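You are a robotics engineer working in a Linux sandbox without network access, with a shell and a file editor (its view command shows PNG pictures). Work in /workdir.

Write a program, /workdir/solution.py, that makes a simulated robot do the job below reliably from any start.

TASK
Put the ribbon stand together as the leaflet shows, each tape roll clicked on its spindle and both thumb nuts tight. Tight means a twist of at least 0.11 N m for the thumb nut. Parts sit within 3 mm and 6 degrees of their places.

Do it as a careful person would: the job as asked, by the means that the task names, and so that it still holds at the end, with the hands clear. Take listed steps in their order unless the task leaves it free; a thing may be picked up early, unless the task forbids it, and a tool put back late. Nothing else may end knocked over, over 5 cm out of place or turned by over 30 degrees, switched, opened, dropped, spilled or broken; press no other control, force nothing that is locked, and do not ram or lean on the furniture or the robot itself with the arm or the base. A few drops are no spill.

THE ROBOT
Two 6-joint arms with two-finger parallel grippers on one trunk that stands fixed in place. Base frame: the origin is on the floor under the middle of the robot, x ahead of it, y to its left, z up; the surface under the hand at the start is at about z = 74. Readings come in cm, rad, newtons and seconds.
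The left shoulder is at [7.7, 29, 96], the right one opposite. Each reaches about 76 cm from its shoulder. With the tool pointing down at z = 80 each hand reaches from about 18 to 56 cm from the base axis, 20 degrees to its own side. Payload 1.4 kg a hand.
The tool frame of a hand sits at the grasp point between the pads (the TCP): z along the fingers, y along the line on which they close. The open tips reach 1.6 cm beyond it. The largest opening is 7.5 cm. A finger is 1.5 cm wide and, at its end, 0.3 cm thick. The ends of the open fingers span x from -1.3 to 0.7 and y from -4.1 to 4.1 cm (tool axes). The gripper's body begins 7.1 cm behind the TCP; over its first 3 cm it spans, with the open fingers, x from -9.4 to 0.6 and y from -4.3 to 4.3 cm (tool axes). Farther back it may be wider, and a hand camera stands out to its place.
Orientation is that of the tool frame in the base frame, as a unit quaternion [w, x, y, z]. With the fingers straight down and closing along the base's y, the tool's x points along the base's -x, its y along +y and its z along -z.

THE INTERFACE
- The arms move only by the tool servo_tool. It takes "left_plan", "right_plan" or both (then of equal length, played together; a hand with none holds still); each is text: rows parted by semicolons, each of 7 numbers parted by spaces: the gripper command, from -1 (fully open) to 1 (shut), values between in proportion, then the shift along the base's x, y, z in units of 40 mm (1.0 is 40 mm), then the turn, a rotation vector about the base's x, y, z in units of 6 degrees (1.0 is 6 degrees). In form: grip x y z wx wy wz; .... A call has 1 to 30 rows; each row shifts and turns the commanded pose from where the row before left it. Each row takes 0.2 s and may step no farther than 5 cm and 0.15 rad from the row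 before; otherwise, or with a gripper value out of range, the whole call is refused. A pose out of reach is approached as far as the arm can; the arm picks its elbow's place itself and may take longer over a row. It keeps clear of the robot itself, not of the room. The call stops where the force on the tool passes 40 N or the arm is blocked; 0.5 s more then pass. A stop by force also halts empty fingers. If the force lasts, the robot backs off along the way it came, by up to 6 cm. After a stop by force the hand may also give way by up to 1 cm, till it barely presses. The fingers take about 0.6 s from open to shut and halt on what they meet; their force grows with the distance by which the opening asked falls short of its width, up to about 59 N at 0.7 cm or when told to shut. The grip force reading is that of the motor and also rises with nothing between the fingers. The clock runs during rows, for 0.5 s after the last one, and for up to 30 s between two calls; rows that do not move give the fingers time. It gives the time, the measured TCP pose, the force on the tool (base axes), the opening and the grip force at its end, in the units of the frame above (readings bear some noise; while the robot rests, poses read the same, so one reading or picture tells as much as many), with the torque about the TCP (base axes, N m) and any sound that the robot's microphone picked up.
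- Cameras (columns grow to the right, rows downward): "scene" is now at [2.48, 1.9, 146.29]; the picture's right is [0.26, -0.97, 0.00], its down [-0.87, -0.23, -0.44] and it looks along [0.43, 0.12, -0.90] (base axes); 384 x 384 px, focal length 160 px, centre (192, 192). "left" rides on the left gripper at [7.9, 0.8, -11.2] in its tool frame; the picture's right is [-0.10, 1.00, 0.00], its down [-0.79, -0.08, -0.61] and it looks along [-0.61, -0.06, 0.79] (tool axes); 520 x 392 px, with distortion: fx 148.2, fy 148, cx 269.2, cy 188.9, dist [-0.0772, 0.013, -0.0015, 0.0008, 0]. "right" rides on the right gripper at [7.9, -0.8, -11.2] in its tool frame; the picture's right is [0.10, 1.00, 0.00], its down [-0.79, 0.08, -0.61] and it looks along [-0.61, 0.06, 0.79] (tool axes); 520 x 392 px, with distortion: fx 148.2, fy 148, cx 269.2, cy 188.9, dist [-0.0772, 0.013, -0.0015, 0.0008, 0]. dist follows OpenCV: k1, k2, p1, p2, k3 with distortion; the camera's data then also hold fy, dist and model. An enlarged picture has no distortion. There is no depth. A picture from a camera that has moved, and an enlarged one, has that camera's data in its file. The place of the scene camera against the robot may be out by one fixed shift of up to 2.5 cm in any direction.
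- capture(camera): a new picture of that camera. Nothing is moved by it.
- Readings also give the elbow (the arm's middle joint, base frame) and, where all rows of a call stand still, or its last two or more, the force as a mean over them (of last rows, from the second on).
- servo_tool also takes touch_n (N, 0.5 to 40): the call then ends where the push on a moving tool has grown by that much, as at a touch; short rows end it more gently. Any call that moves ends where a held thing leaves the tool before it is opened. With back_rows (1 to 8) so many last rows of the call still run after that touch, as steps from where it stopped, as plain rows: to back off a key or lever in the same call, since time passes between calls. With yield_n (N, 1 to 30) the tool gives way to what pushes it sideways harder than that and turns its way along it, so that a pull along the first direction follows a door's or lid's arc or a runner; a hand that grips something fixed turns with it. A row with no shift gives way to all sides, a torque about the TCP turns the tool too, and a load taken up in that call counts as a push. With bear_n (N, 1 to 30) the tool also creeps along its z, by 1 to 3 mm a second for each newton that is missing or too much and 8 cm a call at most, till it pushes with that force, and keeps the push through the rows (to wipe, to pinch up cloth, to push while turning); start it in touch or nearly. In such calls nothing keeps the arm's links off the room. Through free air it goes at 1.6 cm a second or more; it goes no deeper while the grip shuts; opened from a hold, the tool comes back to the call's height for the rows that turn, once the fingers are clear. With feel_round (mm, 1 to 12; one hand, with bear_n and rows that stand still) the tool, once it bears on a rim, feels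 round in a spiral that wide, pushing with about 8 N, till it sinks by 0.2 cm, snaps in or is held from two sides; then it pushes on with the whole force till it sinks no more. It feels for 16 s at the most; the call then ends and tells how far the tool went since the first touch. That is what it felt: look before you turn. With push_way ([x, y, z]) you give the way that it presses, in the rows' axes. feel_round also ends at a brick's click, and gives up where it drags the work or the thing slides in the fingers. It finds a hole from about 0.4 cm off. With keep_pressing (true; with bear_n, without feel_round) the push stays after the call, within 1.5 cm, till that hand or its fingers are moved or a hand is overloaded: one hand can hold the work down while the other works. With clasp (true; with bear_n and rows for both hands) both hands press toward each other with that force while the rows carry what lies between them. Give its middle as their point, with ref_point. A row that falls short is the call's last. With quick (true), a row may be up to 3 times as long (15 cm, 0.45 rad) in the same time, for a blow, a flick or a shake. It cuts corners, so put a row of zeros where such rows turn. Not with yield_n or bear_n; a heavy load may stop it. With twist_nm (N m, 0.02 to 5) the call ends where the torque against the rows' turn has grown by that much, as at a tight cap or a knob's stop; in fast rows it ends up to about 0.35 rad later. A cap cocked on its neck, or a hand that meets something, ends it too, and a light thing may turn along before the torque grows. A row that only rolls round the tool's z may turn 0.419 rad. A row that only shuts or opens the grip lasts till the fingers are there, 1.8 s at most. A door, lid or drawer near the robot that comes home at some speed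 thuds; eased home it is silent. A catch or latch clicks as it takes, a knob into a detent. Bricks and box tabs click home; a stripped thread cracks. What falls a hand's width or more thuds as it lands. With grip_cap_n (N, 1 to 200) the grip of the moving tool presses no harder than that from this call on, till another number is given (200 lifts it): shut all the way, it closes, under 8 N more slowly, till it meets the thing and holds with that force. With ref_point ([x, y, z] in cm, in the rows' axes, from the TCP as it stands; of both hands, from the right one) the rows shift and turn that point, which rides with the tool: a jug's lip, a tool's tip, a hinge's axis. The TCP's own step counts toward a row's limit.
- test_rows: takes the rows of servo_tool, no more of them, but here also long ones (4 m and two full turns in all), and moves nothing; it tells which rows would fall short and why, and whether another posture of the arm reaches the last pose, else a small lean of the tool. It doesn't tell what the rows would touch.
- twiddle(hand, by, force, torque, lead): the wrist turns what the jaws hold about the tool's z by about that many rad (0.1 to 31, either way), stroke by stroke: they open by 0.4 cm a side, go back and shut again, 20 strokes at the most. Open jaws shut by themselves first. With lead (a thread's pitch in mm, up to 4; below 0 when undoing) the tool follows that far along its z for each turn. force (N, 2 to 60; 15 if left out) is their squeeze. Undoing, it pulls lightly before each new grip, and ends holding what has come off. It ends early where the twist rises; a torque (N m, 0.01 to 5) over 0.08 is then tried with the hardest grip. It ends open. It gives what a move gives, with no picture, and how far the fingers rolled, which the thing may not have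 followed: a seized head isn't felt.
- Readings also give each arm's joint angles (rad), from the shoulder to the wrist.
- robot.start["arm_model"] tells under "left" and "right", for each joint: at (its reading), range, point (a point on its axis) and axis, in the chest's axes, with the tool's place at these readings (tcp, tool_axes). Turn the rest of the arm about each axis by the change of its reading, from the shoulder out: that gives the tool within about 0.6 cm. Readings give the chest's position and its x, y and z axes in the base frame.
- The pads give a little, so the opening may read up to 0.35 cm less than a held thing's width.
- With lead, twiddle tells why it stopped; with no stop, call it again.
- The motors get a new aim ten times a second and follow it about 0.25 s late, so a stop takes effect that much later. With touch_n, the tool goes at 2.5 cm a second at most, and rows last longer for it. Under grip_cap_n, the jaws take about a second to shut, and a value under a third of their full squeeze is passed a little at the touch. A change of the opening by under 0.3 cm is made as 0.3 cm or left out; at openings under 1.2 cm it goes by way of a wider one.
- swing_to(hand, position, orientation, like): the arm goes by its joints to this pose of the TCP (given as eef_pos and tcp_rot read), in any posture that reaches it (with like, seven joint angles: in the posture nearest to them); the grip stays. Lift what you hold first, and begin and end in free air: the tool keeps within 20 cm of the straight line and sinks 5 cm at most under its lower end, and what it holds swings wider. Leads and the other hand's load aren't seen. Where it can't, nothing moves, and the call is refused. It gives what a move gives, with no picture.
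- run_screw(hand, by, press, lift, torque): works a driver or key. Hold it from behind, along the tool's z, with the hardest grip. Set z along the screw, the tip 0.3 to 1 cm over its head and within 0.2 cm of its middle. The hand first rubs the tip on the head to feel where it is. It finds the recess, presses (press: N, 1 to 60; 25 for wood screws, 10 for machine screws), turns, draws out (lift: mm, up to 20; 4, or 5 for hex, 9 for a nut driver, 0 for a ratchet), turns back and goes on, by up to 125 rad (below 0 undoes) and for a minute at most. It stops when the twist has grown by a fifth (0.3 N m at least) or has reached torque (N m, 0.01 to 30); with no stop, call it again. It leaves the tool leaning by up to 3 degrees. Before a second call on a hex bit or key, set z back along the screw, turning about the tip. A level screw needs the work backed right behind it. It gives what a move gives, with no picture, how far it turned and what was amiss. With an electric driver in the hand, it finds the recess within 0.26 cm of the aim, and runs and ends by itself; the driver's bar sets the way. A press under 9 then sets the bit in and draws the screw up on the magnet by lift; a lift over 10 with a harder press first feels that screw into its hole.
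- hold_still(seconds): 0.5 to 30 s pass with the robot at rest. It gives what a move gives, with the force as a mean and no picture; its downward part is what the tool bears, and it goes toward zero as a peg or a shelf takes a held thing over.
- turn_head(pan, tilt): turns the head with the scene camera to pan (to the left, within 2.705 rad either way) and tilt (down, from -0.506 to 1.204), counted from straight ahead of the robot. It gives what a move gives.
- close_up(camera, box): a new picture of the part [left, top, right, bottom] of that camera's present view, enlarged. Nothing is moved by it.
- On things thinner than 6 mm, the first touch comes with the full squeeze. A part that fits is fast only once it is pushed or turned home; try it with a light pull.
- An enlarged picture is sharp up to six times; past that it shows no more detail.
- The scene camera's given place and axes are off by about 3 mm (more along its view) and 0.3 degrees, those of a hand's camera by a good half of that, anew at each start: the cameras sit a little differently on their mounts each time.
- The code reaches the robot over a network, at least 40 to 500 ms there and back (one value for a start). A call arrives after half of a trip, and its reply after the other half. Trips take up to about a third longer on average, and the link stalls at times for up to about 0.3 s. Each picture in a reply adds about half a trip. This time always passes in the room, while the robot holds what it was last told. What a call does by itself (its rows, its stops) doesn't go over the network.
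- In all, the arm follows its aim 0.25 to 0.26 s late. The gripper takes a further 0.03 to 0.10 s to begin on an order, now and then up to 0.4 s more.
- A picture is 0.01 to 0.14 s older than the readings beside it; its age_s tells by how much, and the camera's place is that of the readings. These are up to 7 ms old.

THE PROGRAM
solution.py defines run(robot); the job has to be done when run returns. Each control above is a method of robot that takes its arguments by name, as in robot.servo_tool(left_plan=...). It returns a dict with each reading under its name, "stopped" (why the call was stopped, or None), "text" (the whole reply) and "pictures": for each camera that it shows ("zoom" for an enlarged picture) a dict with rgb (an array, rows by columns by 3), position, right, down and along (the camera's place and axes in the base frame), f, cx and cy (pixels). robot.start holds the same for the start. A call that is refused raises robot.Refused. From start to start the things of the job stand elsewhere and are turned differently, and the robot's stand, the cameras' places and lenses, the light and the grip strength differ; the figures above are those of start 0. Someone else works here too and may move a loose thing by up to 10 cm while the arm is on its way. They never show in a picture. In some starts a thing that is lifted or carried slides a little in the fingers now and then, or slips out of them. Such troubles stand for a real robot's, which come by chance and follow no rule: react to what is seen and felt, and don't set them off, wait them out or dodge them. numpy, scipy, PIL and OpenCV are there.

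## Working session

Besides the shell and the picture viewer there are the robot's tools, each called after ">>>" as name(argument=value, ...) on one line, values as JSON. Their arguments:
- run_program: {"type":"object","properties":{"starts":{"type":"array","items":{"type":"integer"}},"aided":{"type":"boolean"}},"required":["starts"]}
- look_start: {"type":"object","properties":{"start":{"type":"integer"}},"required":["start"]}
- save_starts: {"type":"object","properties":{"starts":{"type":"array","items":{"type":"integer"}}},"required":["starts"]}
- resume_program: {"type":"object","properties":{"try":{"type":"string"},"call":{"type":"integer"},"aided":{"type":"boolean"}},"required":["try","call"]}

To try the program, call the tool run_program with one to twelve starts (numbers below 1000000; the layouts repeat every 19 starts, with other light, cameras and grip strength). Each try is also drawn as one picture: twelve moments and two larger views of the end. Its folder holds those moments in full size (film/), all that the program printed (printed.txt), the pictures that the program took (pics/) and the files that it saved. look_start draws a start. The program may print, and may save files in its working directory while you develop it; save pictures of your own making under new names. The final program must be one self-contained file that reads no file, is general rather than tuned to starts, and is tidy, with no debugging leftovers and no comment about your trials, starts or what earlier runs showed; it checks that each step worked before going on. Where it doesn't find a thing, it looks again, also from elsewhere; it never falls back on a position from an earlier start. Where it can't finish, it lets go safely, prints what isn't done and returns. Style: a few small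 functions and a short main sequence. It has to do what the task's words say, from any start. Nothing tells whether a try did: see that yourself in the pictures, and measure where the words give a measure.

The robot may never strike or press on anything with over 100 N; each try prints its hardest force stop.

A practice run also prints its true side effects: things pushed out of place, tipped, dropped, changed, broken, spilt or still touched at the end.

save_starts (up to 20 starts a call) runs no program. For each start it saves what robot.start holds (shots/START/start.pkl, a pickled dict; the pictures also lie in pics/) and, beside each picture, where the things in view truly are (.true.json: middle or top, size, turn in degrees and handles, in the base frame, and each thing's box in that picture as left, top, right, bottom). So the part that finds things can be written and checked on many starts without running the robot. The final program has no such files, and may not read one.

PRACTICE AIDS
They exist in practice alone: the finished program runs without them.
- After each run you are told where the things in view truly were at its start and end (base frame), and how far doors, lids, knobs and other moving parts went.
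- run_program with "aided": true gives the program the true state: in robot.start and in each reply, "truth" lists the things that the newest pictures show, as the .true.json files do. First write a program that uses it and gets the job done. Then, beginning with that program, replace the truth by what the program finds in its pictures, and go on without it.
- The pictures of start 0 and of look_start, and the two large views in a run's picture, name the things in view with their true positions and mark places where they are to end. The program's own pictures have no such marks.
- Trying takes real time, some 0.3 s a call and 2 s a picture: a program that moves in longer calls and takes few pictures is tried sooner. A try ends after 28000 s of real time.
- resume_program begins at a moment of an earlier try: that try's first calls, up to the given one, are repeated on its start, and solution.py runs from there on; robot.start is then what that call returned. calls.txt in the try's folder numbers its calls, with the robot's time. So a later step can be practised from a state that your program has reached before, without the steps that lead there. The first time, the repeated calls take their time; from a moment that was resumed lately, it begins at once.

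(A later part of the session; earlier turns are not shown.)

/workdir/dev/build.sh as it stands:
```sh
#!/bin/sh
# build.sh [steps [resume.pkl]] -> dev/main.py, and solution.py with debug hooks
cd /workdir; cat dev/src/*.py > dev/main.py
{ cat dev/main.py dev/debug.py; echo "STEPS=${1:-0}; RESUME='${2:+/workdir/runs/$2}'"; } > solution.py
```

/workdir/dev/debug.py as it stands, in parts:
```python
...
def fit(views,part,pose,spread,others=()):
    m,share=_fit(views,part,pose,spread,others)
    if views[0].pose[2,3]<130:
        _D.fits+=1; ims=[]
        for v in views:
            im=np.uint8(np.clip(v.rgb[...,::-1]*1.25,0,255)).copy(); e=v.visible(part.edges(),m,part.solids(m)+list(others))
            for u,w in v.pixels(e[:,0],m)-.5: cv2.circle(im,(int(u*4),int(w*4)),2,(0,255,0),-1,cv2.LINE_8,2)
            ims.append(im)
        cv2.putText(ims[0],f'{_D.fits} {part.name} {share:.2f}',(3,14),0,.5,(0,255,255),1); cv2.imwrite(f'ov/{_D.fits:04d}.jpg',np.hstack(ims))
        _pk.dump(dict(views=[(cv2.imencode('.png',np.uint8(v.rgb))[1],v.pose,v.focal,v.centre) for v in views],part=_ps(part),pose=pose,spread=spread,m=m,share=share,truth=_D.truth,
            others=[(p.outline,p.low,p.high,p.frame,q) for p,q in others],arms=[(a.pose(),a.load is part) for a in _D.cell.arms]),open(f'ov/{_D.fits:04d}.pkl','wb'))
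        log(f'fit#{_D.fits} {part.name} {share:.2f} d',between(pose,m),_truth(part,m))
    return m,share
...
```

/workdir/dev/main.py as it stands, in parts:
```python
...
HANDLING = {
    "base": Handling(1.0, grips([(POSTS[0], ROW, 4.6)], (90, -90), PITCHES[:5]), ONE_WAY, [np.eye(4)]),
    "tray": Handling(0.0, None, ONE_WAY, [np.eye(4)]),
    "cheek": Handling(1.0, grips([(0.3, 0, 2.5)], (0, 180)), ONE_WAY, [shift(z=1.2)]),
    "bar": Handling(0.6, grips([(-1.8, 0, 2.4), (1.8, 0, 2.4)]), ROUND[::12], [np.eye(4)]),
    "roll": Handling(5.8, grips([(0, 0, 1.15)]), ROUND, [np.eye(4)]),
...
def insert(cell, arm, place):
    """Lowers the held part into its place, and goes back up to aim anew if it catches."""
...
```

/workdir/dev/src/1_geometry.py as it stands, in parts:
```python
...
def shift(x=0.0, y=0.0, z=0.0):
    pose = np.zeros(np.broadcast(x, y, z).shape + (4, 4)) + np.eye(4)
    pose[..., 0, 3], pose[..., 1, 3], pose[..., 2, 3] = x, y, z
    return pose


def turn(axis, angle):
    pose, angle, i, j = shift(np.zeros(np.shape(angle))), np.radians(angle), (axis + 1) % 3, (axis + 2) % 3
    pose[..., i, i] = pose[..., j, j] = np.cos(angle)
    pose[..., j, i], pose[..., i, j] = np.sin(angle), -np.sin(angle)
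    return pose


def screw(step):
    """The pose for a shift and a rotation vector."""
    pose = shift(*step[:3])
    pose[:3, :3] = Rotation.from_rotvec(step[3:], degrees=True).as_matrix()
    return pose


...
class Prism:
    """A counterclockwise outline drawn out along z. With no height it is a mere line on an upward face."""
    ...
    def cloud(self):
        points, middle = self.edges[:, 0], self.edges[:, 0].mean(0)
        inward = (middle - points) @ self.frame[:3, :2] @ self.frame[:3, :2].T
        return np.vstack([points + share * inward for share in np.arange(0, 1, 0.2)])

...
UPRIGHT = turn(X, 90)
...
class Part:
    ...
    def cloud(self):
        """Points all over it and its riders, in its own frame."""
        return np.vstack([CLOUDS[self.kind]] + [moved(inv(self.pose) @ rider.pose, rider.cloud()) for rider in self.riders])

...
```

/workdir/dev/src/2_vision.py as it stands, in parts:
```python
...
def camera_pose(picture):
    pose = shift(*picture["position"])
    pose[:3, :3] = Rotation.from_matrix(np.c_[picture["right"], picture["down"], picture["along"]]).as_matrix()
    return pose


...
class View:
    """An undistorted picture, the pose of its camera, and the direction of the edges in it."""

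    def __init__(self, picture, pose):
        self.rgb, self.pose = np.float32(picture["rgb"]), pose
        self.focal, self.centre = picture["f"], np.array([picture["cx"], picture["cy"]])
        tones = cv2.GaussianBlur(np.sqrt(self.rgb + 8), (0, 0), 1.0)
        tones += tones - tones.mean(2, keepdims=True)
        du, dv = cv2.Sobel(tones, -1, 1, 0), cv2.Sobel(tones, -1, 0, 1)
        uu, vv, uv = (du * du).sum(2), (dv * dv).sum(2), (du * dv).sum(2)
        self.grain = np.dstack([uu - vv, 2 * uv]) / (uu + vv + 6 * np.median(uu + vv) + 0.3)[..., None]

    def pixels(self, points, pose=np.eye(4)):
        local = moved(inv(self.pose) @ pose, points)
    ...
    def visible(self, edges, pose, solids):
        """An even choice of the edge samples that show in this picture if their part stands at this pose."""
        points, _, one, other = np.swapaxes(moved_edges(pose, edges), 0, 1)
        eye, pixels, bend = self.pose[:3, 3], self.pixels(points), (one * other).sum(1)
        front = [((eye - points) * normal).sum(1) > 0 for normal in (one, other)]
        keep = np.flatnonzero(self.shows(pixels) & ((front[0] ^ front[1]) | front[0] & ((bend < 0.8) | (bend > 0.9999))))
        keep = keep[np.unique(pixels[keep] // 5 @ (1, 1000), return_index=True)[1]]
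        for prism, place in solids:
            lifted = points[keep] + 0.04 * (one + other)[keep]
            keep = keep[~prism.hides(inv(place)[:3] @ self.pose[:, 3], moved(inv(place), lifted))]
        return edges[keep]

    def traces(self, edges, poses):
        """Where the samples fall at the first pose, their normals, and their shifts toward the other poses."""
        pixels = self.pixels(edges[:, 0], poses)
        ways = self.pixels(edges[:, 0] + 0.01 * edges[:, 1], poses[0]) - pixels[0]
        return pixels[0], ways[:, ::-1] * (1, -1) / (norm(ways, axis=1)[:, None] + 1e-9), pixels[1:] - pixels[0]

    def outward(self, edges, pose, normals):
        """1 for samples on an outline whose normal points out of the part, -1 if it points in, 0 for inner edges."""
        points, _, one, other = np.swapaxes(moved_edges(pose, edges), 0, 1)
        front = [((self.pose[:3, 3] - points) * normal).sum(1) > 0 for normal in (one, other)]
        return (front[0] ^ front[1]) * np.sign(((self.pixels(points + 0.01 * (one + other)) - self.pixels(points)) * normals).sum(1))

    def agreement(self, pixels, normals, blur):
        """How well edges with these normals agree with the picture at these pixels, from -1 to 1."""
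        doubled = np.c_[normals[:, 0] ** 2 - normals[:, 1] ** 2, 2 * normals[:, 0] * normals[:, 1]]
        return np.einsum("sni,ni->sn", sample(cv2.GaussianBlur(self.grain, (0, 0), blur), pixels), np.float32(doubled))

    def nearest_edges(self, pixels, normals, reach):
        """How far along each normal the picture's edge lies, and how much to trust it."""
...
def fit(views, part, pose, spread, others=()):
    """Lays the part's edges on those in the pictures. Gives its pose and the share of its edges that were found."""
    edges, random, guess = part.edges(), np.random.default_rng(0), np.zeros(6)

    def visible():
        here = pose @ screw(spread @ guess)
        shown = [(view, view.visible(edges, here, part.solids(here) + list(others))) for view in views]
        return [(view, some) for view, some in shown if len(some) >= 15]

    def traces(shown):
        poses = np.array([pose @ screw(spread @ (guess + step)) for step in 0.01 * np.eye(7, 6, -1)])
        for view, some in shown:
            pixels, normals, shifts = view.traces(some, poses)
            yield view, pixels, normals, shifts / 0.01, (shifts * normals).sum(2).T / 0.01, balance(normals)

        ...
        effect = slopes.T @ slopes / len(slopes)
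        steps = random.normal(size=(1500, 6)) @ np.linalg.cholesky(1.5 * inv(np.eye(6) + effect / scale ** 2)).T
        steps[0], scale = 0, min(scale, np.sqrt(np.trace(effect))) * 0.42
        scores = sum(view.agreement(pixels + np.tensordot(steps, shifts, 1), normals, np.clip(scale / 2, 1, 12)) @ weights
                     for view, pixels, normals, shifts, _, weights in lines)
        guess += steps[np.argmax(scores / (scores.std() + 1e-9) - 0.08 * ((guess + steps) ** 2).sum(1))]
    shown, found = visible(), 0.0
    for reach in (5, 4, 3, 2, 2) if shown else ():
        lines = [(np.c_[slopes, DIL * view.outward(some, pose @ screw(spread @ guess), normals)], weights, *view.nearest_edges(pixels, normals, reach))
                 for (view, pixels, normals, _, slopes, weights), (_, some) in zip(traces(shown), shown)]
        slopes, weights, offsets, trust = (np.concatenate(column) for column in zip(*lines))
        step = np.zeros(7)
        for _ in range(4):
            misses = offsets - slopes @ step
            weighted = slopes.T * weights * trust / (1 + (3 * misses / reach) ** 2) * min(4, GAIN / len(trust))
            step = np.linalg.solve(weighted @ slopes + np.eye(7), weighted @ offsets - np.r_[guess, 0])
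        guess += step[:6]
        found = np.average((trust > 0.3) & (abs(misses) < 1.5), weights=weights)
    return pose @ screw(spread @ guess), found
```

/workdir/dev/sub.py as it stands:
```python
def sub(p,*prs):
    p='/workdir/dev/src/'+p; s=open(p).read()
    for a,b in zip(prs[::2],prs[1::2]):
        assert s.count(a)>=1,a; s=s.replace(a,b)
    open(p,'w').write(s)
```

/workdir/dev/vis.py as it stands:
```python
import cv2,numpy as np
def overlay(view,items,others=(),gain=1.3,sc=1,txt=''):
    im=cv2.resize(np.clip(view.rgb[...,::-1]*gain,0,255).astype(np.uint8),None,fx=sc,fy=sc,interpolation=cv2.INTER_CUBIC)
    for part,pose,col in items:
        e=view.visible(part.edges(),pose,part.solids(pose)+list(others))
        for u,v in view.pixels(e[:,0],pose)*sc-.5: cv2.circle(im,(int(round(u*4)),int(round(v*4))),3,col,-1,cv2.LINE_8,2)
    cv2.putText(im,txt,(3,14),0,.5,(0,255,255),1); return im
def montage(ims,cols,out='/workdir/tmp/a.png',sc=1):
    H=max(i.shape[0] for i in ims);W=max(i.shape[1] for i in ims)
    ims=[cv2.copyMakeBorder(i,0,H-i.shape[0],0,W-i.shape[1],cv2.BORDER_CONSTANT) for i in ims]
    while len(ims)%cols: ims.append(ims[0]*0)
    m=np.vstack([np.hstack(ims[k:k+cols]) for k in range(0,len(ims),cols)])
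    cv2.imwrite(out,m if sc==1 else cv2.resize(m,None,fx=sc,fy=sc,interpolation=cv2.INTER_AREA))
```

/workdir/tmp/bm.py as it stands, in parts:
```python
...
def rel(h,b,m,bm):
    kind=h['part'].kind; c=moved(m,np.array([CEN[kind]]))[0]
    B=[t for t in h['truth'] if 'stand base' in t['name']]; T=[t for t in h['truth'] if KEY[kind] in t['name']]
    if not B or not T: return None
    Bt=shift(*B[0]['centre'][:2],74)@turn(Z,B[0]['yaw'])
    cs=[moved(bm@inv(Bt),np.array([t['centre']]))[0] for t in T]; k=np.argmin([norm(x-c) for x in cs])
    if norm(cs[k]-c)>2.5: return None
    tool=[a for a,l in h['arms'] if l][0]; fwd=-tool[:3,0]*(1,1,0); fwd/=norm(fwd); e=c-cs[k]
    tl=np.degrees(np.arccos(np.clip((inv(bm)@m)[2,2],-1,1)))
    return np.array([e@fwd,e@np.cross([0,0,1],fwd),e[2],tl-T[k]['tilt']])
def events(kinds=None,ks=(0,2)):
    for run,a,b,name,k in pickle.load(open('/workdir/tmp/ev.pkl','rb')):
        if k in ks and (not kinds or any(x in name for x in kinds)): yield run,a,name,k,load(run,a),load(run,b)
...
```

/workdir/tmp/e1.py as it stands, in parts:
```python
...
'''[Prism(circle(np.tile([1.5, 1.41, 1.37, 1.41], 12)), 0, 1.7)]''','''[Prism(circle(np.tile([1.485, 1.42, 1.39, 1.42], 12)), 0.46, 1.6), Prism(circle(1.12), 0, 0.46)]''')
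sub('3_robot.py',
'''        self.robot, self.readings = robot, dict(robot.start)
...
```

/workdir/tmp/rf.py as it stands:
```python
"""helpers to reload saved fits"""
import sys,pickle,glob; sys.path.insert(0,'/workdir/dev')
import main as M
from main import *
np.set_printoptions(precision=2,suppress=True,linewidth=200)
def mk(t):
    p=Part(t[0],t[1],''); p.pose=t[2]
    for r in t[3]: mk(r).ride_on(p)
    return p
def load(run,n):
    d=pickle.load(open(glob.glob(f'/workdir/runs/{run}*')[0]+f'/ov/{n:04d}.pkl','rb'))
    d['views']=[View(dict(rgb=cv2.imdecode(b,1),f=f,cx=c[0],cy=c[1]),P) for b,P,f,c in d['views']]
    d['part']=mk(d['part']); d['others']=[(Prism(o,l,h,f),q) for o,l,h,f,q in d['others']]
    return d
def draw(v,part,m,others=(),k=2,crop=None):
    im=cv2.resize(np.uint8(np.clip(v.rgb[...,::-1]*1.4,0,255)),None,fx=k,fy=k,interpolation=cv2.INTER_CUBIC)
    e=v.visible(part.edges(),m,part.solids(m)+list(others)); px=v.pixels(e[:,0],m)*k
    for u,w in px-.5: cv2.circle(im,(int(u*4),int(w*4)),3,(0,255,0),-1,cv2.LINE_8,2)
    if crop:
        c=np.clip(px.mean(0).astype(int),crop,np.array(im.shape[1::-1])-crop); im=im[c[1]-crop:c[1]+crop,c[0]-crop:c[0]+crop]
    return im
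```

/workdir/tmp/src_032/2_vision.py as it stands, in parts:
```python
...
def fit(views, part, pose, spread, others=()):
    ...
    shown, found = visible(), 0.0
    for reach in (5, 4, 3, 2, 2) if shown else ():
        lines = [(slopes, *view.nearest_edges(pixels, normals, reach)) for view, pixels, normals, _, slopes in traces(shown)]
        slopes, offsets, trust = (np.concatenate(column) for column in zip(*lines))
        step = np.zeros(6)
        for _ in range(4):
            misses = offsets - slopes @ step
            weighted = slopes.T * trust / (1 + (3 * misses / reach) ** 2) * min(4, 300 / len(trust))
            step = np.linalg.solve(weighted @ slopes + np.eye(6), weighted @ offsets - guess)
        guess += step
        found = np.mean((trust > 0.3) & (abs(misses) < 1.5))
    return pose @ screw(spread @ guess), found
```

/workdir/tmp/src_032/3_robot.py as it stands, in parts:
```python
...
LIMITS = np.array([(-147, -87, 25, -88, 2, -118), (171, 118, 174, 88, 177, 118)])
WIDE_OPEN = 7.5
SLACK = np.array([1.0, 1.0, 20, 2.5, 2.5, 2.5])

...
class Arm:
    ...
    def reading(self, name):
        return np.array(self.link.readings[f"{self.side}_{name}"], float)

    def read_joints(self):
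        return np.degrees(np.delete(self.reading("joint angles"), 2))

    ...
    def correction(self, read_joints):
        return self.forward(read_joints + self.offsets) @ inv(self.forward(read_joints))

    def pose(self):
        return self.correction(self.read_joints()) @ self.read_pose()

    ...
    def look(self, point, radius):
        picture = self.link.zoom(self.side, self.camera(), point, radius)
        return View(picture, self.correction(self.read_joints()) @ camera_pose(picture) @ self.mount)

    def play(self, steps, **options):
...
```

```bash
cd /workdir && python3 - <<'E'
s=open('dev/src/2_vision.py').read()
a=s.index('    def outward('); b=s.index('    def agreement(')
s=s[:a]+s[b:]
s=s.replace('''        lines = [(np.c_[slopes, DIL * view.outward(some, pose @ screw(spread @ guess), normals)], weights, *view.nearest_edges(pixels, normals, reach))
                 for (view, pixels, normals, _, slopes, weights), (_, some) in zip(traces(shown), shown)]
''','''        lines = [(slopes, weights, *view.nearest_edges(pixels, normals, reach)) for view, pixels, normals, _, slopes, weights in traces(shown)]
''').replace('np.zeros(7)','np.zeros(6)').replace('np.eye(7), weighted @ offsets - np.r_[guess, 0])','np.eye(6), weighted @ offsets - guess)').replace('step[:6]','step')
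open('dev/src/2_vision.py','w').write(s)
E
sh dev/build.sh; cd tmp; cat > n1.py <<'E'
from bm import *
from vis import montage
ims=[]
for run,a,name,k,h,b in events(['bar'],(0,)):
    B=[t for t in h['truth'] if 'stand base' in t['name']][0]; T=[t for t in h['truth'] if 'bar' in t['name']][0]
    Bt=shift(*B['centre'][:2],74)@turn(Z,B['yaw']); P=b['m']@inv(Bt)@shift(*T['centre'])@turn(Z,T['yaw'])@shift(z=-1.5)
    v=h['views'][0]; im=draw(v,h['part'],P,k=2); px=v.pixels(h['part'].cloud(),P)*2; c=int(np.clip(px[:,0].mean(),80,960))
    im=np.uint8(255*(im[:,c-80:c+80]/255)**.6); cv2.putText(im,f"t{T['tilt']}",(3,20),0,.6,(0,0,255),2); ims.append(im)
montage(ims,9,sc=1)
E
python3 n1.py
```

```text
(no output)
```

View /workdir/tmp/a.png

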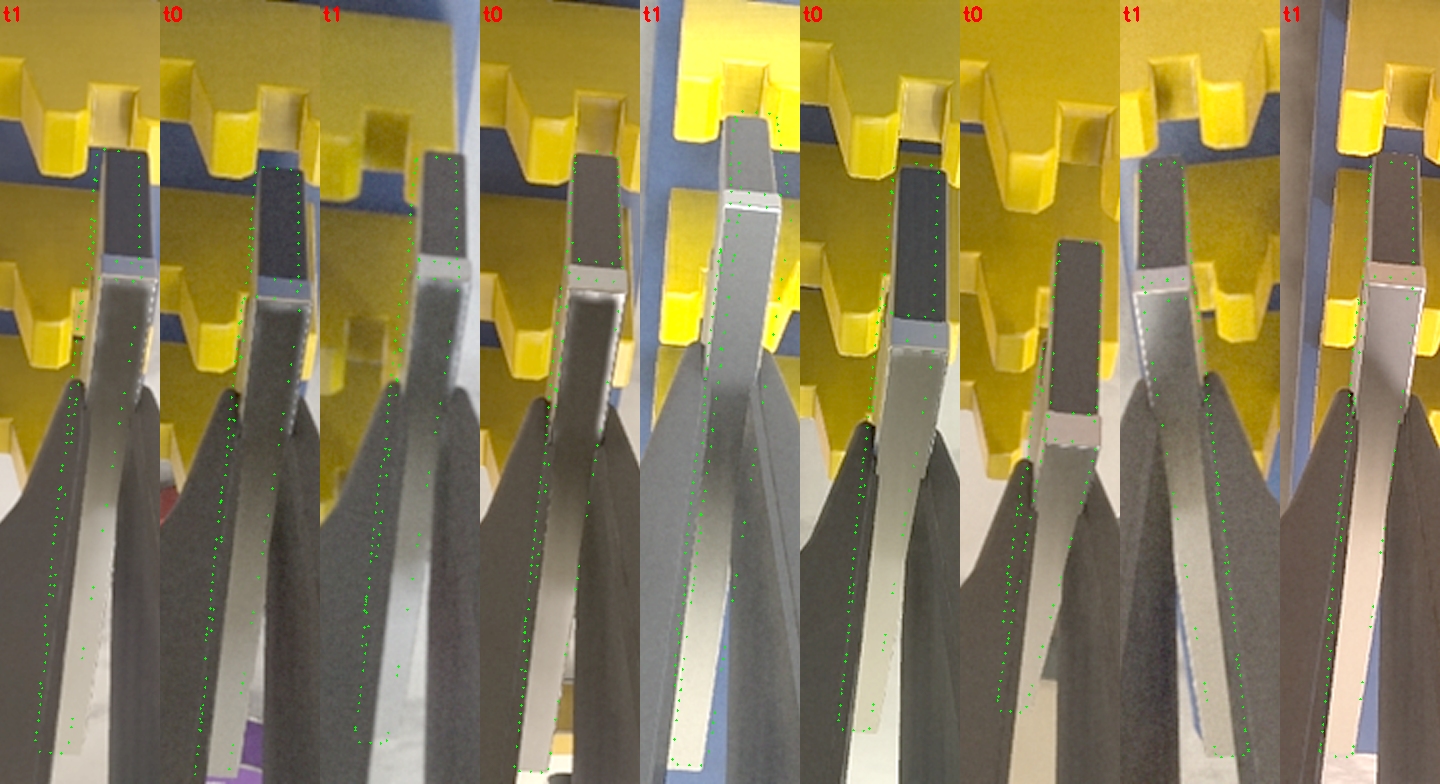

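```bash
cd /workdir && python3 - <<'E'
import sys; sys.path.insert(0,'dev')
from sub import sub
sub('2_vision.py','''    """An undistorted picture, the pose of its camera, and the direction of the edges in it."""

    def __init__(self, picture, pose):
        self.rgb, self.pose = np.float32(picture["rgb"]), pose
''','''    """An undistorted picture, the pose of its camera, the fingers before it, and the direction of the edges in it."""

    def __init__(self, picture, pose, fingers=()):
        self.rgb, self.pose, self.fingers = np.float32(picture["rgb"]), pose, list(fingers)
''','for prism, place in solids:','for prism, place in solids + self.fingers:')
sub('3_robot.py','''        return View(picture, self.correction(self.read_joints()) @ camera_pose(picture) @ self.mount)
''','''        fingers = [(FINGER, self.pose() @ shift(y=side * (self.reading("grip_width") / 2 + 0.55))) for side in (-1, 1)]
        return View(picture, self.correction(self.read_joints()) @ camera_pose(picture) @ self.mount, fingers)
''','WIDE_OPEN = 7.5\n','FINGER = Prism([(0.75, 1.65), (-0.5, 1.65), (-8.4, -7), (0.75, -7)], -0.6, 0.6, UPRIGHT)\nWIDE_OPEN = 7.5\n')
d=open('dev/debug.py').read()
d=d.replace("v.pose,v.focal,v.centre) for v in views],","v.pose,v.focal,v.centre) for v in views],fingers=[q for p,q in views[0].fingers],")
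open('dev/debug.py','w').write(d)
s=open('tmp/rf.py').read()
s=s.replace("    return d\n","""    F=d.get('fingers')
    if F is None:
        tool=min((a for a,l in d['arms']),key=lambda a:norm(a[:3,3]-d['views'][0].pose[:3,3])); held=[l for a,l in d['arms'] if l]
        w=HANDLING[d['part'].kind].width-.1 if held else None
        F=[tool@shift(y=s*(w/2+.55)) for s in(-1,1)] if held else []
    for v in d['views']: v.fingers=[(FINGER,q) for q in F]
    return d
""")
open('tmp/rf.py','w').write(s)
E
sh dev/build.sh; cd tmp; python3 bm.py > o1.txt & cat > bm4.py <<'E'
from bm import *
for run,a,name,k,h,b in events(['bar'],(0,)):
    e0=rel(h,b,h['pose'],b['m']); d1,d=load(run,a-2),load(run,a-1)
    m1,s1=fit(d1['views'],d1['part'],d1['pose'],d1['spread'],d1['others'])
    m,s=fit(d['views'],d['part'],m1,d['spread'],d['others'])
    print(run,e0,rel(h,b,h['pose']@inv(d['m'])@m,b['m']),'%.2f'%s)
E
python3 bm4.py; wait; cat o1.txt
```

```text
030_start1 [-0.47  0.05  0.48 -0.04] [-0.14  0.03  0.26  0.83] 0.94
030_start6 [-0.42  0.08  0.11  1.37] [-0.34  0.07  0.02  1.43] 0.90
030_start7 [-0.72  0.15  0.66  0.87] [-0.25  0.14  0.29  0.53] 0.86
030_start9 [-0.28 -0.21  0.15  1.59] [-0.2  -0.24  0.07  1.79] 0.94
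032_start114 [-0.05 -0.39  0.36 -0.36] [ 0.   -0.4   0.15 -0.33] 0.98
032_start117 [-0.04  0.16  0.14  1.11] [-0.41  0.12  0.41  2.45] 0.92
032_start124 [-0.69 -0.1   0.39  1.62] [-0.43 -0.12  0.25  2.1 ] 0.95
032_start130 [-0.67 -0.12  0.44  0.54] [-0.35 -0.12  0.21  0.19] 0.80
032_start132 [-0.5   0.08  0.47 -0.6 ] [-0.33  0.08 -0.07 -0.16] 0.96
  030_start1 37 bar 1 0 0.91 [-0.34  0.36  0.62  0.98]
  030_start1 39 bar 1 2 0.94 [-0.33  0.33  0.61  0.66]
  030_start6 39 bar 1 2 0.94 [-0.25  0.14  0.46  0.55]
  030_start7 33 cheek 2 0 0.86 [ 0.37  0.32  2.24 -1.33]
  030_start7 57 bar 1 0 0.89 [-0.43  0.29  0.65  0.16]
  030_start7 59 bar 1 2 0.87 [-0.34  0.31  0.56  1.16]
  030_start9 45 bar 1 0 0.95 [-0.24 -0.06  0.55  0.96]
  030_start9 47 bar 1 2 0.79 [-0.29 -0.12  0.46  0.86]
  032_start114 39 bar 1 0 0.94 [-0.21 -0.2   0.79  1.55]
  032_start114 41 bar 1 2 0.95 [-0.24 -0.13  0.74 -0.06]
  032_start117 37 bar 1 0 0.94 [-0.31  0.06  0.58  2.23]
  032_start117 39 bar 1 2 0.96 [-0.35  0.07  0.57  0.62]
  032_start119 30 cheek 2 0 0.60 [-0.09 -0.03  1.12 -4.16]
  032_start119 32 cheek 2 2 0.60 [-0.16 -0.04  1.04 -3.91]
  032_start124 45 bar 1 0 0.91 [-0.59 -0.06  0.69  2.95]
  032_start124 47 bar 1 2 0.89 [-0.57  0.01  0.61  1.1 ]
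  032_start132 42 bar 1 0 0.85 [-0.44 -0.05  0.62  0.93]
  032_start132 44 bar 1 2 0.96 [-0.48 -0.06  0.73  1.29]
cheek 28 mean [-0.02  0.03  0.02 -0.01  0.83] sd [0.08 0.04 0.07 0.4  0.03] minshare 0.76
bar 9 mean [-0.34  0.05  0.57  0.76  0.92] sd [0.1  0.17 0.11 0.38 0.05] minshare 0.79
reel 16 mean [-0.03 -0.04  0.06 -0.2   0.9 ] sd [0.06 0.06 0.05 0.65 0.03] minshare 0.82
spool 26 mean [-0.08  0.    0.16 -0.49  0.93] sd [0.09 0.08 0.1  0.81 0.05] minshare 0.69
ring 14 mean [-0.   -0.    0.01 -0.61  0.74] sd [0.11 0.06 0.08 0.29 0.08] minshare 0.52
nut 7 mean [ 0.03  0.01  0.03 -0.77  0.83] sd [0.11 0.05 0.15 0.1  0.05] minshare 0.74
```

```bash
cd /workdir; ls dev dev/src tmp; wc -l dev/src/*; cat dev/build.sh; cat dev/src/1_geometry.py dev/src/2_vision.py
```

```text
dev:
NONUTS
__pycache__
ak.py
build.sh
debug.py
dl.py
ef.py
kin.py
main.py
pt.py
src
sub.py
vis.py

dev/src:
1_geometry.py
2_vision.py
3_robot.py
4_survey.py
5_plan.py
6_cell.py
7_skills.py
8_main.py

tmp:
a.png
all.png
b.png
bar.png
bm.py
bm0.py
bm2.py
bm3.py
bm4.py
cells.pkl
col.py
e1.py
ev.pkl
ev.sh
fr.py
g.py
gd.py
guard.pkl
lean.py
lg.sh
logm.py
m1.py
m2.pkl
m2.py
m3.py
m4.py
m5.pkl
m5.py
m6.py
mont.py
n1.py
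n2.py
nut.png
o1.txt
o2.txt
ov.py
p0.png
p4.png
p8.png
plan.py
rf.py
sl.py
spool.png
src_032
st.py
sv.py
t1.py
t2.py
t3.py
t4.py
t5.py
  202 dev/src/1_geometry.py
  125 dev/src/2_vision.py
  178 dev/src/3_robot.py
  109 dev/src/4_survey.py
  148 dev/src/5_plan.py
  148 dev/src/6_cell.py
  304 dev/src/7_skills.py
   67 dev/src/8_main.py
 1281 total
#!/bin/sh
# build.sh [steps [resume.pkl]] -> dev/main.py, and solution.py with debug hooks
cd /workdir; cat dev/src/*.py > dev/main.py
{ cat dev/main.py dev/debug.py; echo "STEPS=${1:-0}; RESUME='${2:+/workdir/runs/$2}'"; } > solution.py
"""Puts the ribbon stand together as its leaflet shows. Lengths are in cm, angles in degrees, poses are 4 x 4."""
from collections import namedtuple
from functools import reduce

import cv2
import numpy as np
from numpy.linalg import inv, norm
from scipy.optimize import least_squares
from scipy.spatial import cKDTree
from scipy.spatial.transform import Rotation

X, Y, Z = 0, 1, 2
TABLE = 74.0


class Failed(Exception):
    """A step did not work."""


# ---------------------------------------------------------------- poses

def shift(x=0.0, y=0.0, z=0.0):
    pose = np.zeros(np.broadcast(x, y, z).shape + (4, 4)) + np.eye(4)
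    pose[..., 0, 3], pose[..., 1, 3], pose[..., 2, 3] = x, y, z
    return pose


def turn(axis, angle):
    pose, angle, i, j = shift(np.zeros(np.shape(angle))), np.radians(angle), (axis + 1) % 3, (axis + 2) % 3
    pose[..., i, i] = pose[..., j, j] = np.cos(angle)
    pose[..., j, i], pose[..., i, j] = np.sin(angle), -np.sin(angle)
    return pose


def screw(step):
    """The pose for a shift and a rotation vector."""
    pose = shift(*step[:3])
    pose[:3, :3] = Rotation.from_rotvec(step[3:], degrees=True).as_matrix()
    return pose


def between(a, b):
    """The shift and the rotation vector that lead from pose a to pose b."""
    return np.r_[(b - a)[:3, 3], Rotation.from_matrix(b[:3, :3] @ a[:3, :3].T).as_rotvec(degrees=True)]


def stepped(pose, step):
    """The pose after a shift and a turn about its own origin."""
    return shift(*pose[:3, 3]) @ screw(step) @ shift(*-pose[:3, 3]) @ pose


def moved(pose, points):
    return points @ np.swapaxes(pose[..., :3, :3], -1, -2) + pose[..., None, :3, 3]


def thinned(points, spacing):
    return points[np.unique(points // spacing, axis=0, return_index=True)[1]]


def levelled(pose, measured):
    """The pose, only shifted sideways and turned about the upright to match a measured one."""
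    return stepped(pose, between(pose, measured) * (1, 1, 0, 0, 0, 1))


def heading(pose):
    return np.degrees(np.arctan2(pose[..., 1, 0], pose[..., 0, 0]))


def pointing_down(pitch=0.0):
    """A tool whose fingers point down and, by the pitch, toward +x. Its camera is on the -x side."""
    return turn(Y, 180 - np.asarray(pitch))


# ---------------------------------------------------------------- shapes

class Prism:
    """A counterclockwise outline drawn out along z. With no height it is a mere line on an upward face."""

    def __init__(self, outline, low, high, frame=np.eye(4)):
        self.outline, self.low, self.high, self.frame = np.array(outline, float), low, high, frame
        corners = np.c_[self.outline, np.zeros(len(outline))]
        sides = np.roll(corners, -1, 0) - corners
        up = np.array([0, 0, 1.0])
        normals = np.cross(sides, up) / norm(sides, axis=1)[:, None]
        edges = []
        for corner, side, normal, before in zip(corners, sides, normals, np.roll(normals, 1, 0)):
            lines = [(corner + high * up, side, up, normal if high > low else up)]
            if high > low:
                lines += [(corner + low * up, side, -up, normal), (corner + low * up, (high - low) * up, before, normal)]
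            for start, way, one, other in lines:
                count = int(norm(way) / 0.25) + 1
                edges += [(start + way * (k + 0.5) / count, way / norm(way), one, other) for k in range(count)]
        self.edges = moved_edges(frame, np.array(edges))

    def cloud(self):
        points, middle = self.edges[:, 0], self.edges[:, 0].mean(0)
        inward = (middle - points) @ self.frame[:3, :2] @ self.frame[:3, :2].T
        return np.vstack([points + share * inward for share in np.arange(0, 1, 0.2)])

    def hides(self, eye, points):
        """Which of the points this prism hides from the eye."""
        eye, points = moved(inv(self.frame), eye[None]), moved(inv(self.frame), points)
        rays = points - eye
        ends = np.clip(np.sort((np.array([self.low, self.high]) - eye[0, 2]) / (rays[:, 2:] + 1e-9)), 0, 1)
        corner = self.outline - eye[0, :2]
        side = np.roll(corner, -1, 0) - corner
        across = rays[:, :1] * side[:, 1] - rays[:, 1:2] * side[:, 0] + 1e-12
        on_ray = (corner[:, 0] * side[:, 1] - corner[:, 1] * side[:, 0]) / across
        on_side = (corner[:, 0] * rays[:, 1:2] - corner[:, 1] * rays[:, :1]) / across
        beyond = (on_side >= 0) & (on_side < 1) & (on_ray > ends[:, :1])
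        return (ends[:, 0] < ends[:, 1]) & ((beyond.sum(1) % 2 == 1) | (beyond & (on_ray < ends[:, 1:])).any(1))


def moved_edges(pose, edges):
    """An edge sample holds a point, the edge's direction and the normals of the two faces that meet there."""
    edges = edges @ pose[:3, :3].T
    edges[:, 0] += pose[:3, 3]
    return edges


def circle(radius, count=48):
    angles = np.linspace(0, 2 * np.pi, count, endpoint=False)
    return np.c_[np.cos(angles), np.sin(angles)] * np.reshape(radius, (-1, 1))


def rectangle(x, y):
    return np.array([(x, y), (-x, y), (-x, -y), (x, -y)])


def rounded(x, y, radius):
    arc = circle(radius, 24)
    return np.vstack([np.roll(arc, -6 * k, 0)[:7] + corner for k, corner in enumerate(rectangle(x - radius, y - radius))])


def rings(height, *radii, frame=np.eye(4)):
    return [Prism(circle(radius), height, height, frame) for radius in radii]


def spindle_shape(z):
    return [Prism(circle(r), z + low, z + high) for r, low, high in
            ((0.275, -0.5, 0), (1.6, 0, 0.25), (1.25, 0.25, 2.2), (0.275, 2.3, 2.8))]


UPRIGHT = turn(X, 90)
SLOTS, POSTS, ROW = (-11.2, -7.6, -4.0), (1.8, 9.3), 0.5
PLATE, POST_TOP, TRAY_TOP = 2.2, 8.6, 1.8
CHEEK = [(-3, -1.2), (3, -1.2), (3, 0), (4.7, 0), (4.3, 3.2), (2.7, 5.1), (1.85, 5.1), (1.65, 4.9), (1.65, 3.65), (0.95, 3.65),
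         (0.95, 4.9), (0.75, 5.1), (-0.15, 5.1), (-2.3, 2.7), (-4.2, 2.7), (-4.6, 4.3), (-5.0, 4.3), (-5.2, 4.1), (-5.2, 3.3),
         (-6.0, 3.3), (-6.0, 4.1), (-6.2, 4.3), (-6.5, 4.3), (-6.5, 0), (-3, 0)]
BAR_NOTCH = [(-0.78, 0), (-0.58, 0.2), (-0.58, 1.05), (0.58, 1.05), (0.58, 0.2), (0.78, 0)]
BAR = [(-4.9, 0), *((x + u, v) for x in (-3.6, 0, 3.6) for u, v in BAR_NOTCH), (4.9, 0), (4.9, 2.6), (-4.9, 2.6)]
ROLL = [Prism(circle(2.9), 0, 1.9), *rings(1.9, 1.47), *rings(0, 1.47, frame=turn(X, 180))]
SHAPES = {
    "base": [Prism(rounded(13.46, 6.46, 1.2), 0.2, PLATE),
             *(Prism(rectangle(0.67, 3.17) + (x, ROW), PLATE, PLATE) for x in SLOTS),
             *(Prism(circle(r) + (x, ROW), low, high) for x in POSTS for r, low, high in ((0.5, PLATE, 7.3), (0.3, 7.4, POST_TOP)))],
    "tray": [Prism(rounded(7.8, 14.8, 1.0), 0, TRAY_TOP)],
    "cheek": [Prism(CHEEK, -0.5, 0.5, UPRIGHT)],
    "bar": [Prism(BAR, -0.27, 0.27, UPRIGHT), Prism(rectangle(4.92, 0.29), 2.6, 3)],
    "spindle": spindle_shape(0),
    "roll": ROLL,
    "reel": ROLL + spindle_shape(-0.25),
    "spool": [Prism(circle(2.86), 0, 0.12), Prism(circle(2.72), 0.12, 2.08), Prism(circle(2.86), 2.08, 2.2),
              *rings(2.2, 1.69), *rings(2.05, 0.56)],
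    "ring": [Prism(circle(2.0), 0, 0.8), *rings(0.8, 0.62), *rings(0, 0.62, frame=turn(X, 180))],
    "nut": [Prism(circle(np.tile([1.52, 1.45, 1.42, 1.45], 12)), 0.42, 1.6), Prism(circle(1.16), 0, 0.42)],
}
CLOUDS = {kind: thinned(np.vstack([prism.cloud() for prism in prisms]), 0.35) for kind, prisms in SHAPES.items()}


class Part:
    """A thing of the job. The parts that ride on it move with it."""

    def __init__(self, name, kind, colour):
        self.name, self.kind, self.colour = name, kind, colour
        self.pose, self.found, self.host, self.riders = np.eye(4), False, None, []

    def move_to(self, pose):
        for rider in self.riders:
            rider.move_to(pose @ inv(self.pose) @ rider.pose)
        self.pose = pose

    def ride_on(self, host):
        if self.host:
            self.host.riders.remove(self)
        if host:
            host.riders.append(self)
        self.host = host

    def edges(self):
        """Its own and its riders' edge samples, in its own frame."""
        return np.vstack([prism.edges for prism in SHAPES[self.kind]] +
                         [moved_edges(inv(self.pose) @ rider.pose, rider.edges()) for rider in self.riders])

    def cloud(self):
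        """Points all over it and its riders, in its own frame."""
        return np.vstack([CLOUDS[self.kind]] + [moved(inv(self.pose) @ rider.pose, rider.cloud()) for rider in self.riders])

    def solids(self, pose):
        """Its own and its riders' solid prisms with their poses, if it stood at this pose."""
        return [(prism, pose) for prism in SHAPES[self.kind] if prism.high > prism.low] + \
               [solid for rider in self.riders for solid in rider.solids(pose @ inv(self.pose) @ rider.pose)]

# ---------------------------------------------------------------- measuring in pictures

def camera_pose(picture):
    pose = shift(*picture["position"])
    pose[:3, :3] = Rotation.from_matrix(np.c_[picture["right"], picture["down"], picture["along"]]).as_matrix()
    return pose


def sample(image, pixels):
    u, v = np.moveaxis(np.float32(pixels - 0.5), -1, 0)
    return cv2.remap(image, u, v, cv2.INTER_LINEAR)


class View:
    """An undistorted picture, the pose of its camera, the fingers before it, and the direction of the edges in it."""

    def __init__(self, picture, pose, fingers=()):
        self.rgb, self.pose, self.fingers = np.float32(picture["rgb"]), pose, list(fingers)
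        self.focal, self.centre = picture["f"], np.array([picture["cx"], picture["cy"]])
        tones = cv2.GaussianBlur(np.sqrt(self.rgb + 8), (0, 0), 1.0)
        tones += tones - tones.mean(2, keepdims=True)
        du, dv = cv2.Sobel(tones, -1, 1, 0), cv2.Sobel(tones, -1, 0, 1)
        uu, vv, uv = (du * du).sum(2), (dv * dv).sum(2), (du * dv).sum(2)
        self.grain = np.dstack([uu - vv, 2 * uv]) / (uu + vv + 6 * np.median(uu + vv) + 0.3)[..., None]

    def pixels(self, points, pose=np.eye(4)):
        local = moved(inv(self.pose) @ pose, points)
        return self.centre + self.focal * local[..., :2] / np.maximum(local[..., 2:], 0.1)

    def shows(self, pixels, border=4):
        return ((pixels > border) & (pixels < np.array(self.rgb.shape[1::-1]) - border)).all(-1)

    def visible(self, edges, pose, solids):
        """An even choice of the edge samples that show in this picture if their part stands at this pose."""
        points, _, one, other = np.swapaxes(moved_edges(pose, edges), 0, 1)
        eye, pixels, bend = self.pose[:3, 3], self.pixels(points), (one * other).sum(1)
        front = [((eye - points) * normal).sum(1) > 0 for normal in (one, other)]
        keep = np.flatnonzero(self.shows(pixels) & ((front[0] ^ front[1]) | front[0] & ((bend < 0.8) | (bend > 0.9999))))
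        keep = keep[np.unique(pixels[keep] // 5 @ (1, 1000), return_index=True)[1]]
        for prism, place in solids + self.fingers:
            lifted = points[keep] + 0.04 * (one + other)[keep]
            keep = keep[~prism.hides(inv(place)[:3] @ self.pose[:, 3], moved(inv(place), lifted))]
        return edges[keep]

    def traces(self, edges, poses):
        """Where the samples fall at the first pose, their normals, and their shifts toward the other poses."""
        pixels = self.pixels(edges[:, 0], poses)
        ways = self.pixels(edges[:, 0] + 0.01 * edges[:, 1], poses[0]) - pixels[0]
        return pixels[0], ways[:, ::-1] * (1, -1) / (norm(ways, axis=1)[:, None] + 1e-9), pixels[1:] - pixels[0]

    def agreement(self, pixels, normals, blur):
        """How well edges with these normals agree with the picture at these pixels, from -1 to 1."""
        doubled = np.c_[normals[:, 0] ** 2 - normals[:, 1] ** 2, 2 * normals[:, 0] * normals[:, 1]]
        return np.einsum("sni,ni->sn", sample(cv2.GaussianBlur(self.grain, (0, 0), blur), pixels), np.float32(doubled))

    def nearest_edges(self, pixels, normals, reach):
        """How far along each normal the picture's edge lies, and how much to trust it."""
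        steps = np.arange(-reach - 2, reach + 2.1, 0.5)
        lines = pixels + steps[:, None, None] * normals
        colours = sum(sample(self.rgb, lines + side * normals[:, ::-1] * (1, -1)) for side in (-1.5, 0, 1.5))
        slopes = norm(colours[3:] + colours[2:-1] - colours[1:-2] - colours[:-3], axis=2)
        steps, each = steps[1:-2] + 0.25, np.arange(len(pixels))
        peaks = (slopes[1:-1] >= slopes[2:]) & (slopes[1:-1] >= slopes[:-2])
        best = 1 + (peaks * slopes[1:-1] * np.exp(-(steps[1:-1, None] / reach) ** 2)).argmax(0)
        before, peak, after = (slopes[best + k, each] for k in (-1, 0, 1))
        offsets = steps[best] + np.clip(0.25 * (before - after) / np.minimum(before - 2 * peak + after, -1e-6), -0.5, 0.5)
        trust = self.agreement((pixels + offsets[:, None] * normals)[None], normals, 0.7)[0]
        return offsets, np.clip(trust, 0, 1) * peaks[best - 1, each]


def doubt(pose, *sources):
    """The spread of a pose in its own frame. A source is a frame with the spreads along and about its axes."""
    total = np.eye(6) * 1e-6
    for frame, spreads in sources:
        local = inv(pose) @ frame
        steps = np.array([between(np.eye(4), local @ screw(step) @ inv(local)) for step in 0.01 * np.diag(spreads)]) / 0.01
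        total += steps.T @ steps
    return np.linalg.cholesky(total)


import os; BAL=float(os.environ.get('BAL',0.05)); DIL=float(os.environ.get('DIL',0.4)); GAIN=float(os.environ.get('GAIN',300))  #DEV
def balance(normals):
    """Weights that give a few edges of one direction nearly as much say as many of another."""
    weights = 1 / (((normals @ normals.T) ** 8).sum(1) + BAL * len(normals))
    return weights / weights.mean()


def fit(views, part, pose, spread, others=()):
    """Lays the part's edges on those in the pictures. Gives its pose and the share of its edges that were found."""
    edges, random, guess = part.edges(), np.random.default_rng(0), np.zeros(6)

    def visible():
        here = pose @ screw(spread @ guess)
        shown = [(view, view.visible(edges, here, part.solids(here) + list(others))) for view in views]
        return [(view, some) for view, some in shown if len(some) >= 15]

    def traces(shown):
        poses = np.array([pose @ screw(spread @ (guess + step)) for step in 0.01 * np.eye(7, 6, -1)])
        for view, some in shown:
            pixels, normals, shifts = view.traces(some, poses)
            yield view, pixels, normals, shifts / 0.01, (shifts * normals).sum(2).T / 0.01, balance(normals)

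    scale, shown = np.inf, visible()
    while shown and scale > 2.5:
        lines = list(traces([(view, some[::len(some) // 300 + 1]) for view, some in shown]))
        slopes = np.vstack([line[4] * np.sqrt(line[5])[:, None] for line in lines])
        effect = slopes.T @ slopes / len(slopes)
        steps = random.normal(size=(1500, 6)) @ np.linalg.cholesky(1.5 * inv(np.eye(6) + effect / scale ** 2)).T
        steps[0], scale = 0, min(scale, np.sqrt(np.trace(effect))) * 0.42
        scores = sum(view.agreement(pixels + np.tensordot(steps, shifts, 1), normals, np.clip(scale / 2, 1, 12)) @ weights
                     for view, pixels, normals, shifts, _, weights in lines)
        guess += steps[np.argmax(scores / (scores.std() + 1e-9) - 0.08 * ((guess + steps) ** 2).sum(1))]
    shown, found = visible(), 0.0
    for reach in (5, 4, 3, 2, 2) if shown else ():
        lines = [(slopes, weights, *view.nearest_edges(pixels, normals, reach)) for view, pixels, normals, _, slopes, weights in traces(shown)]
        slopes, weights, offsets, trust = (np.concatenate(column) for column in zip(*lines))
        step = np.zeros(6)
        for _ in range(4):
            misses = offsets - slopes @ step
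            weighted = slopes.T * weights * trust / (1 + (3 * misses / reach) ** 2) * min(4, GAIN / len(trust))
            step = np.linalg.solve(weighted @ slopes + np.eye(6), weighted @ offsets - guess)
        guess += step
        found = np.average((trust > 0.3) & (abs(misses) < 1.5), weights=weights)
    return pose @ screw(spread @ guess), found
```

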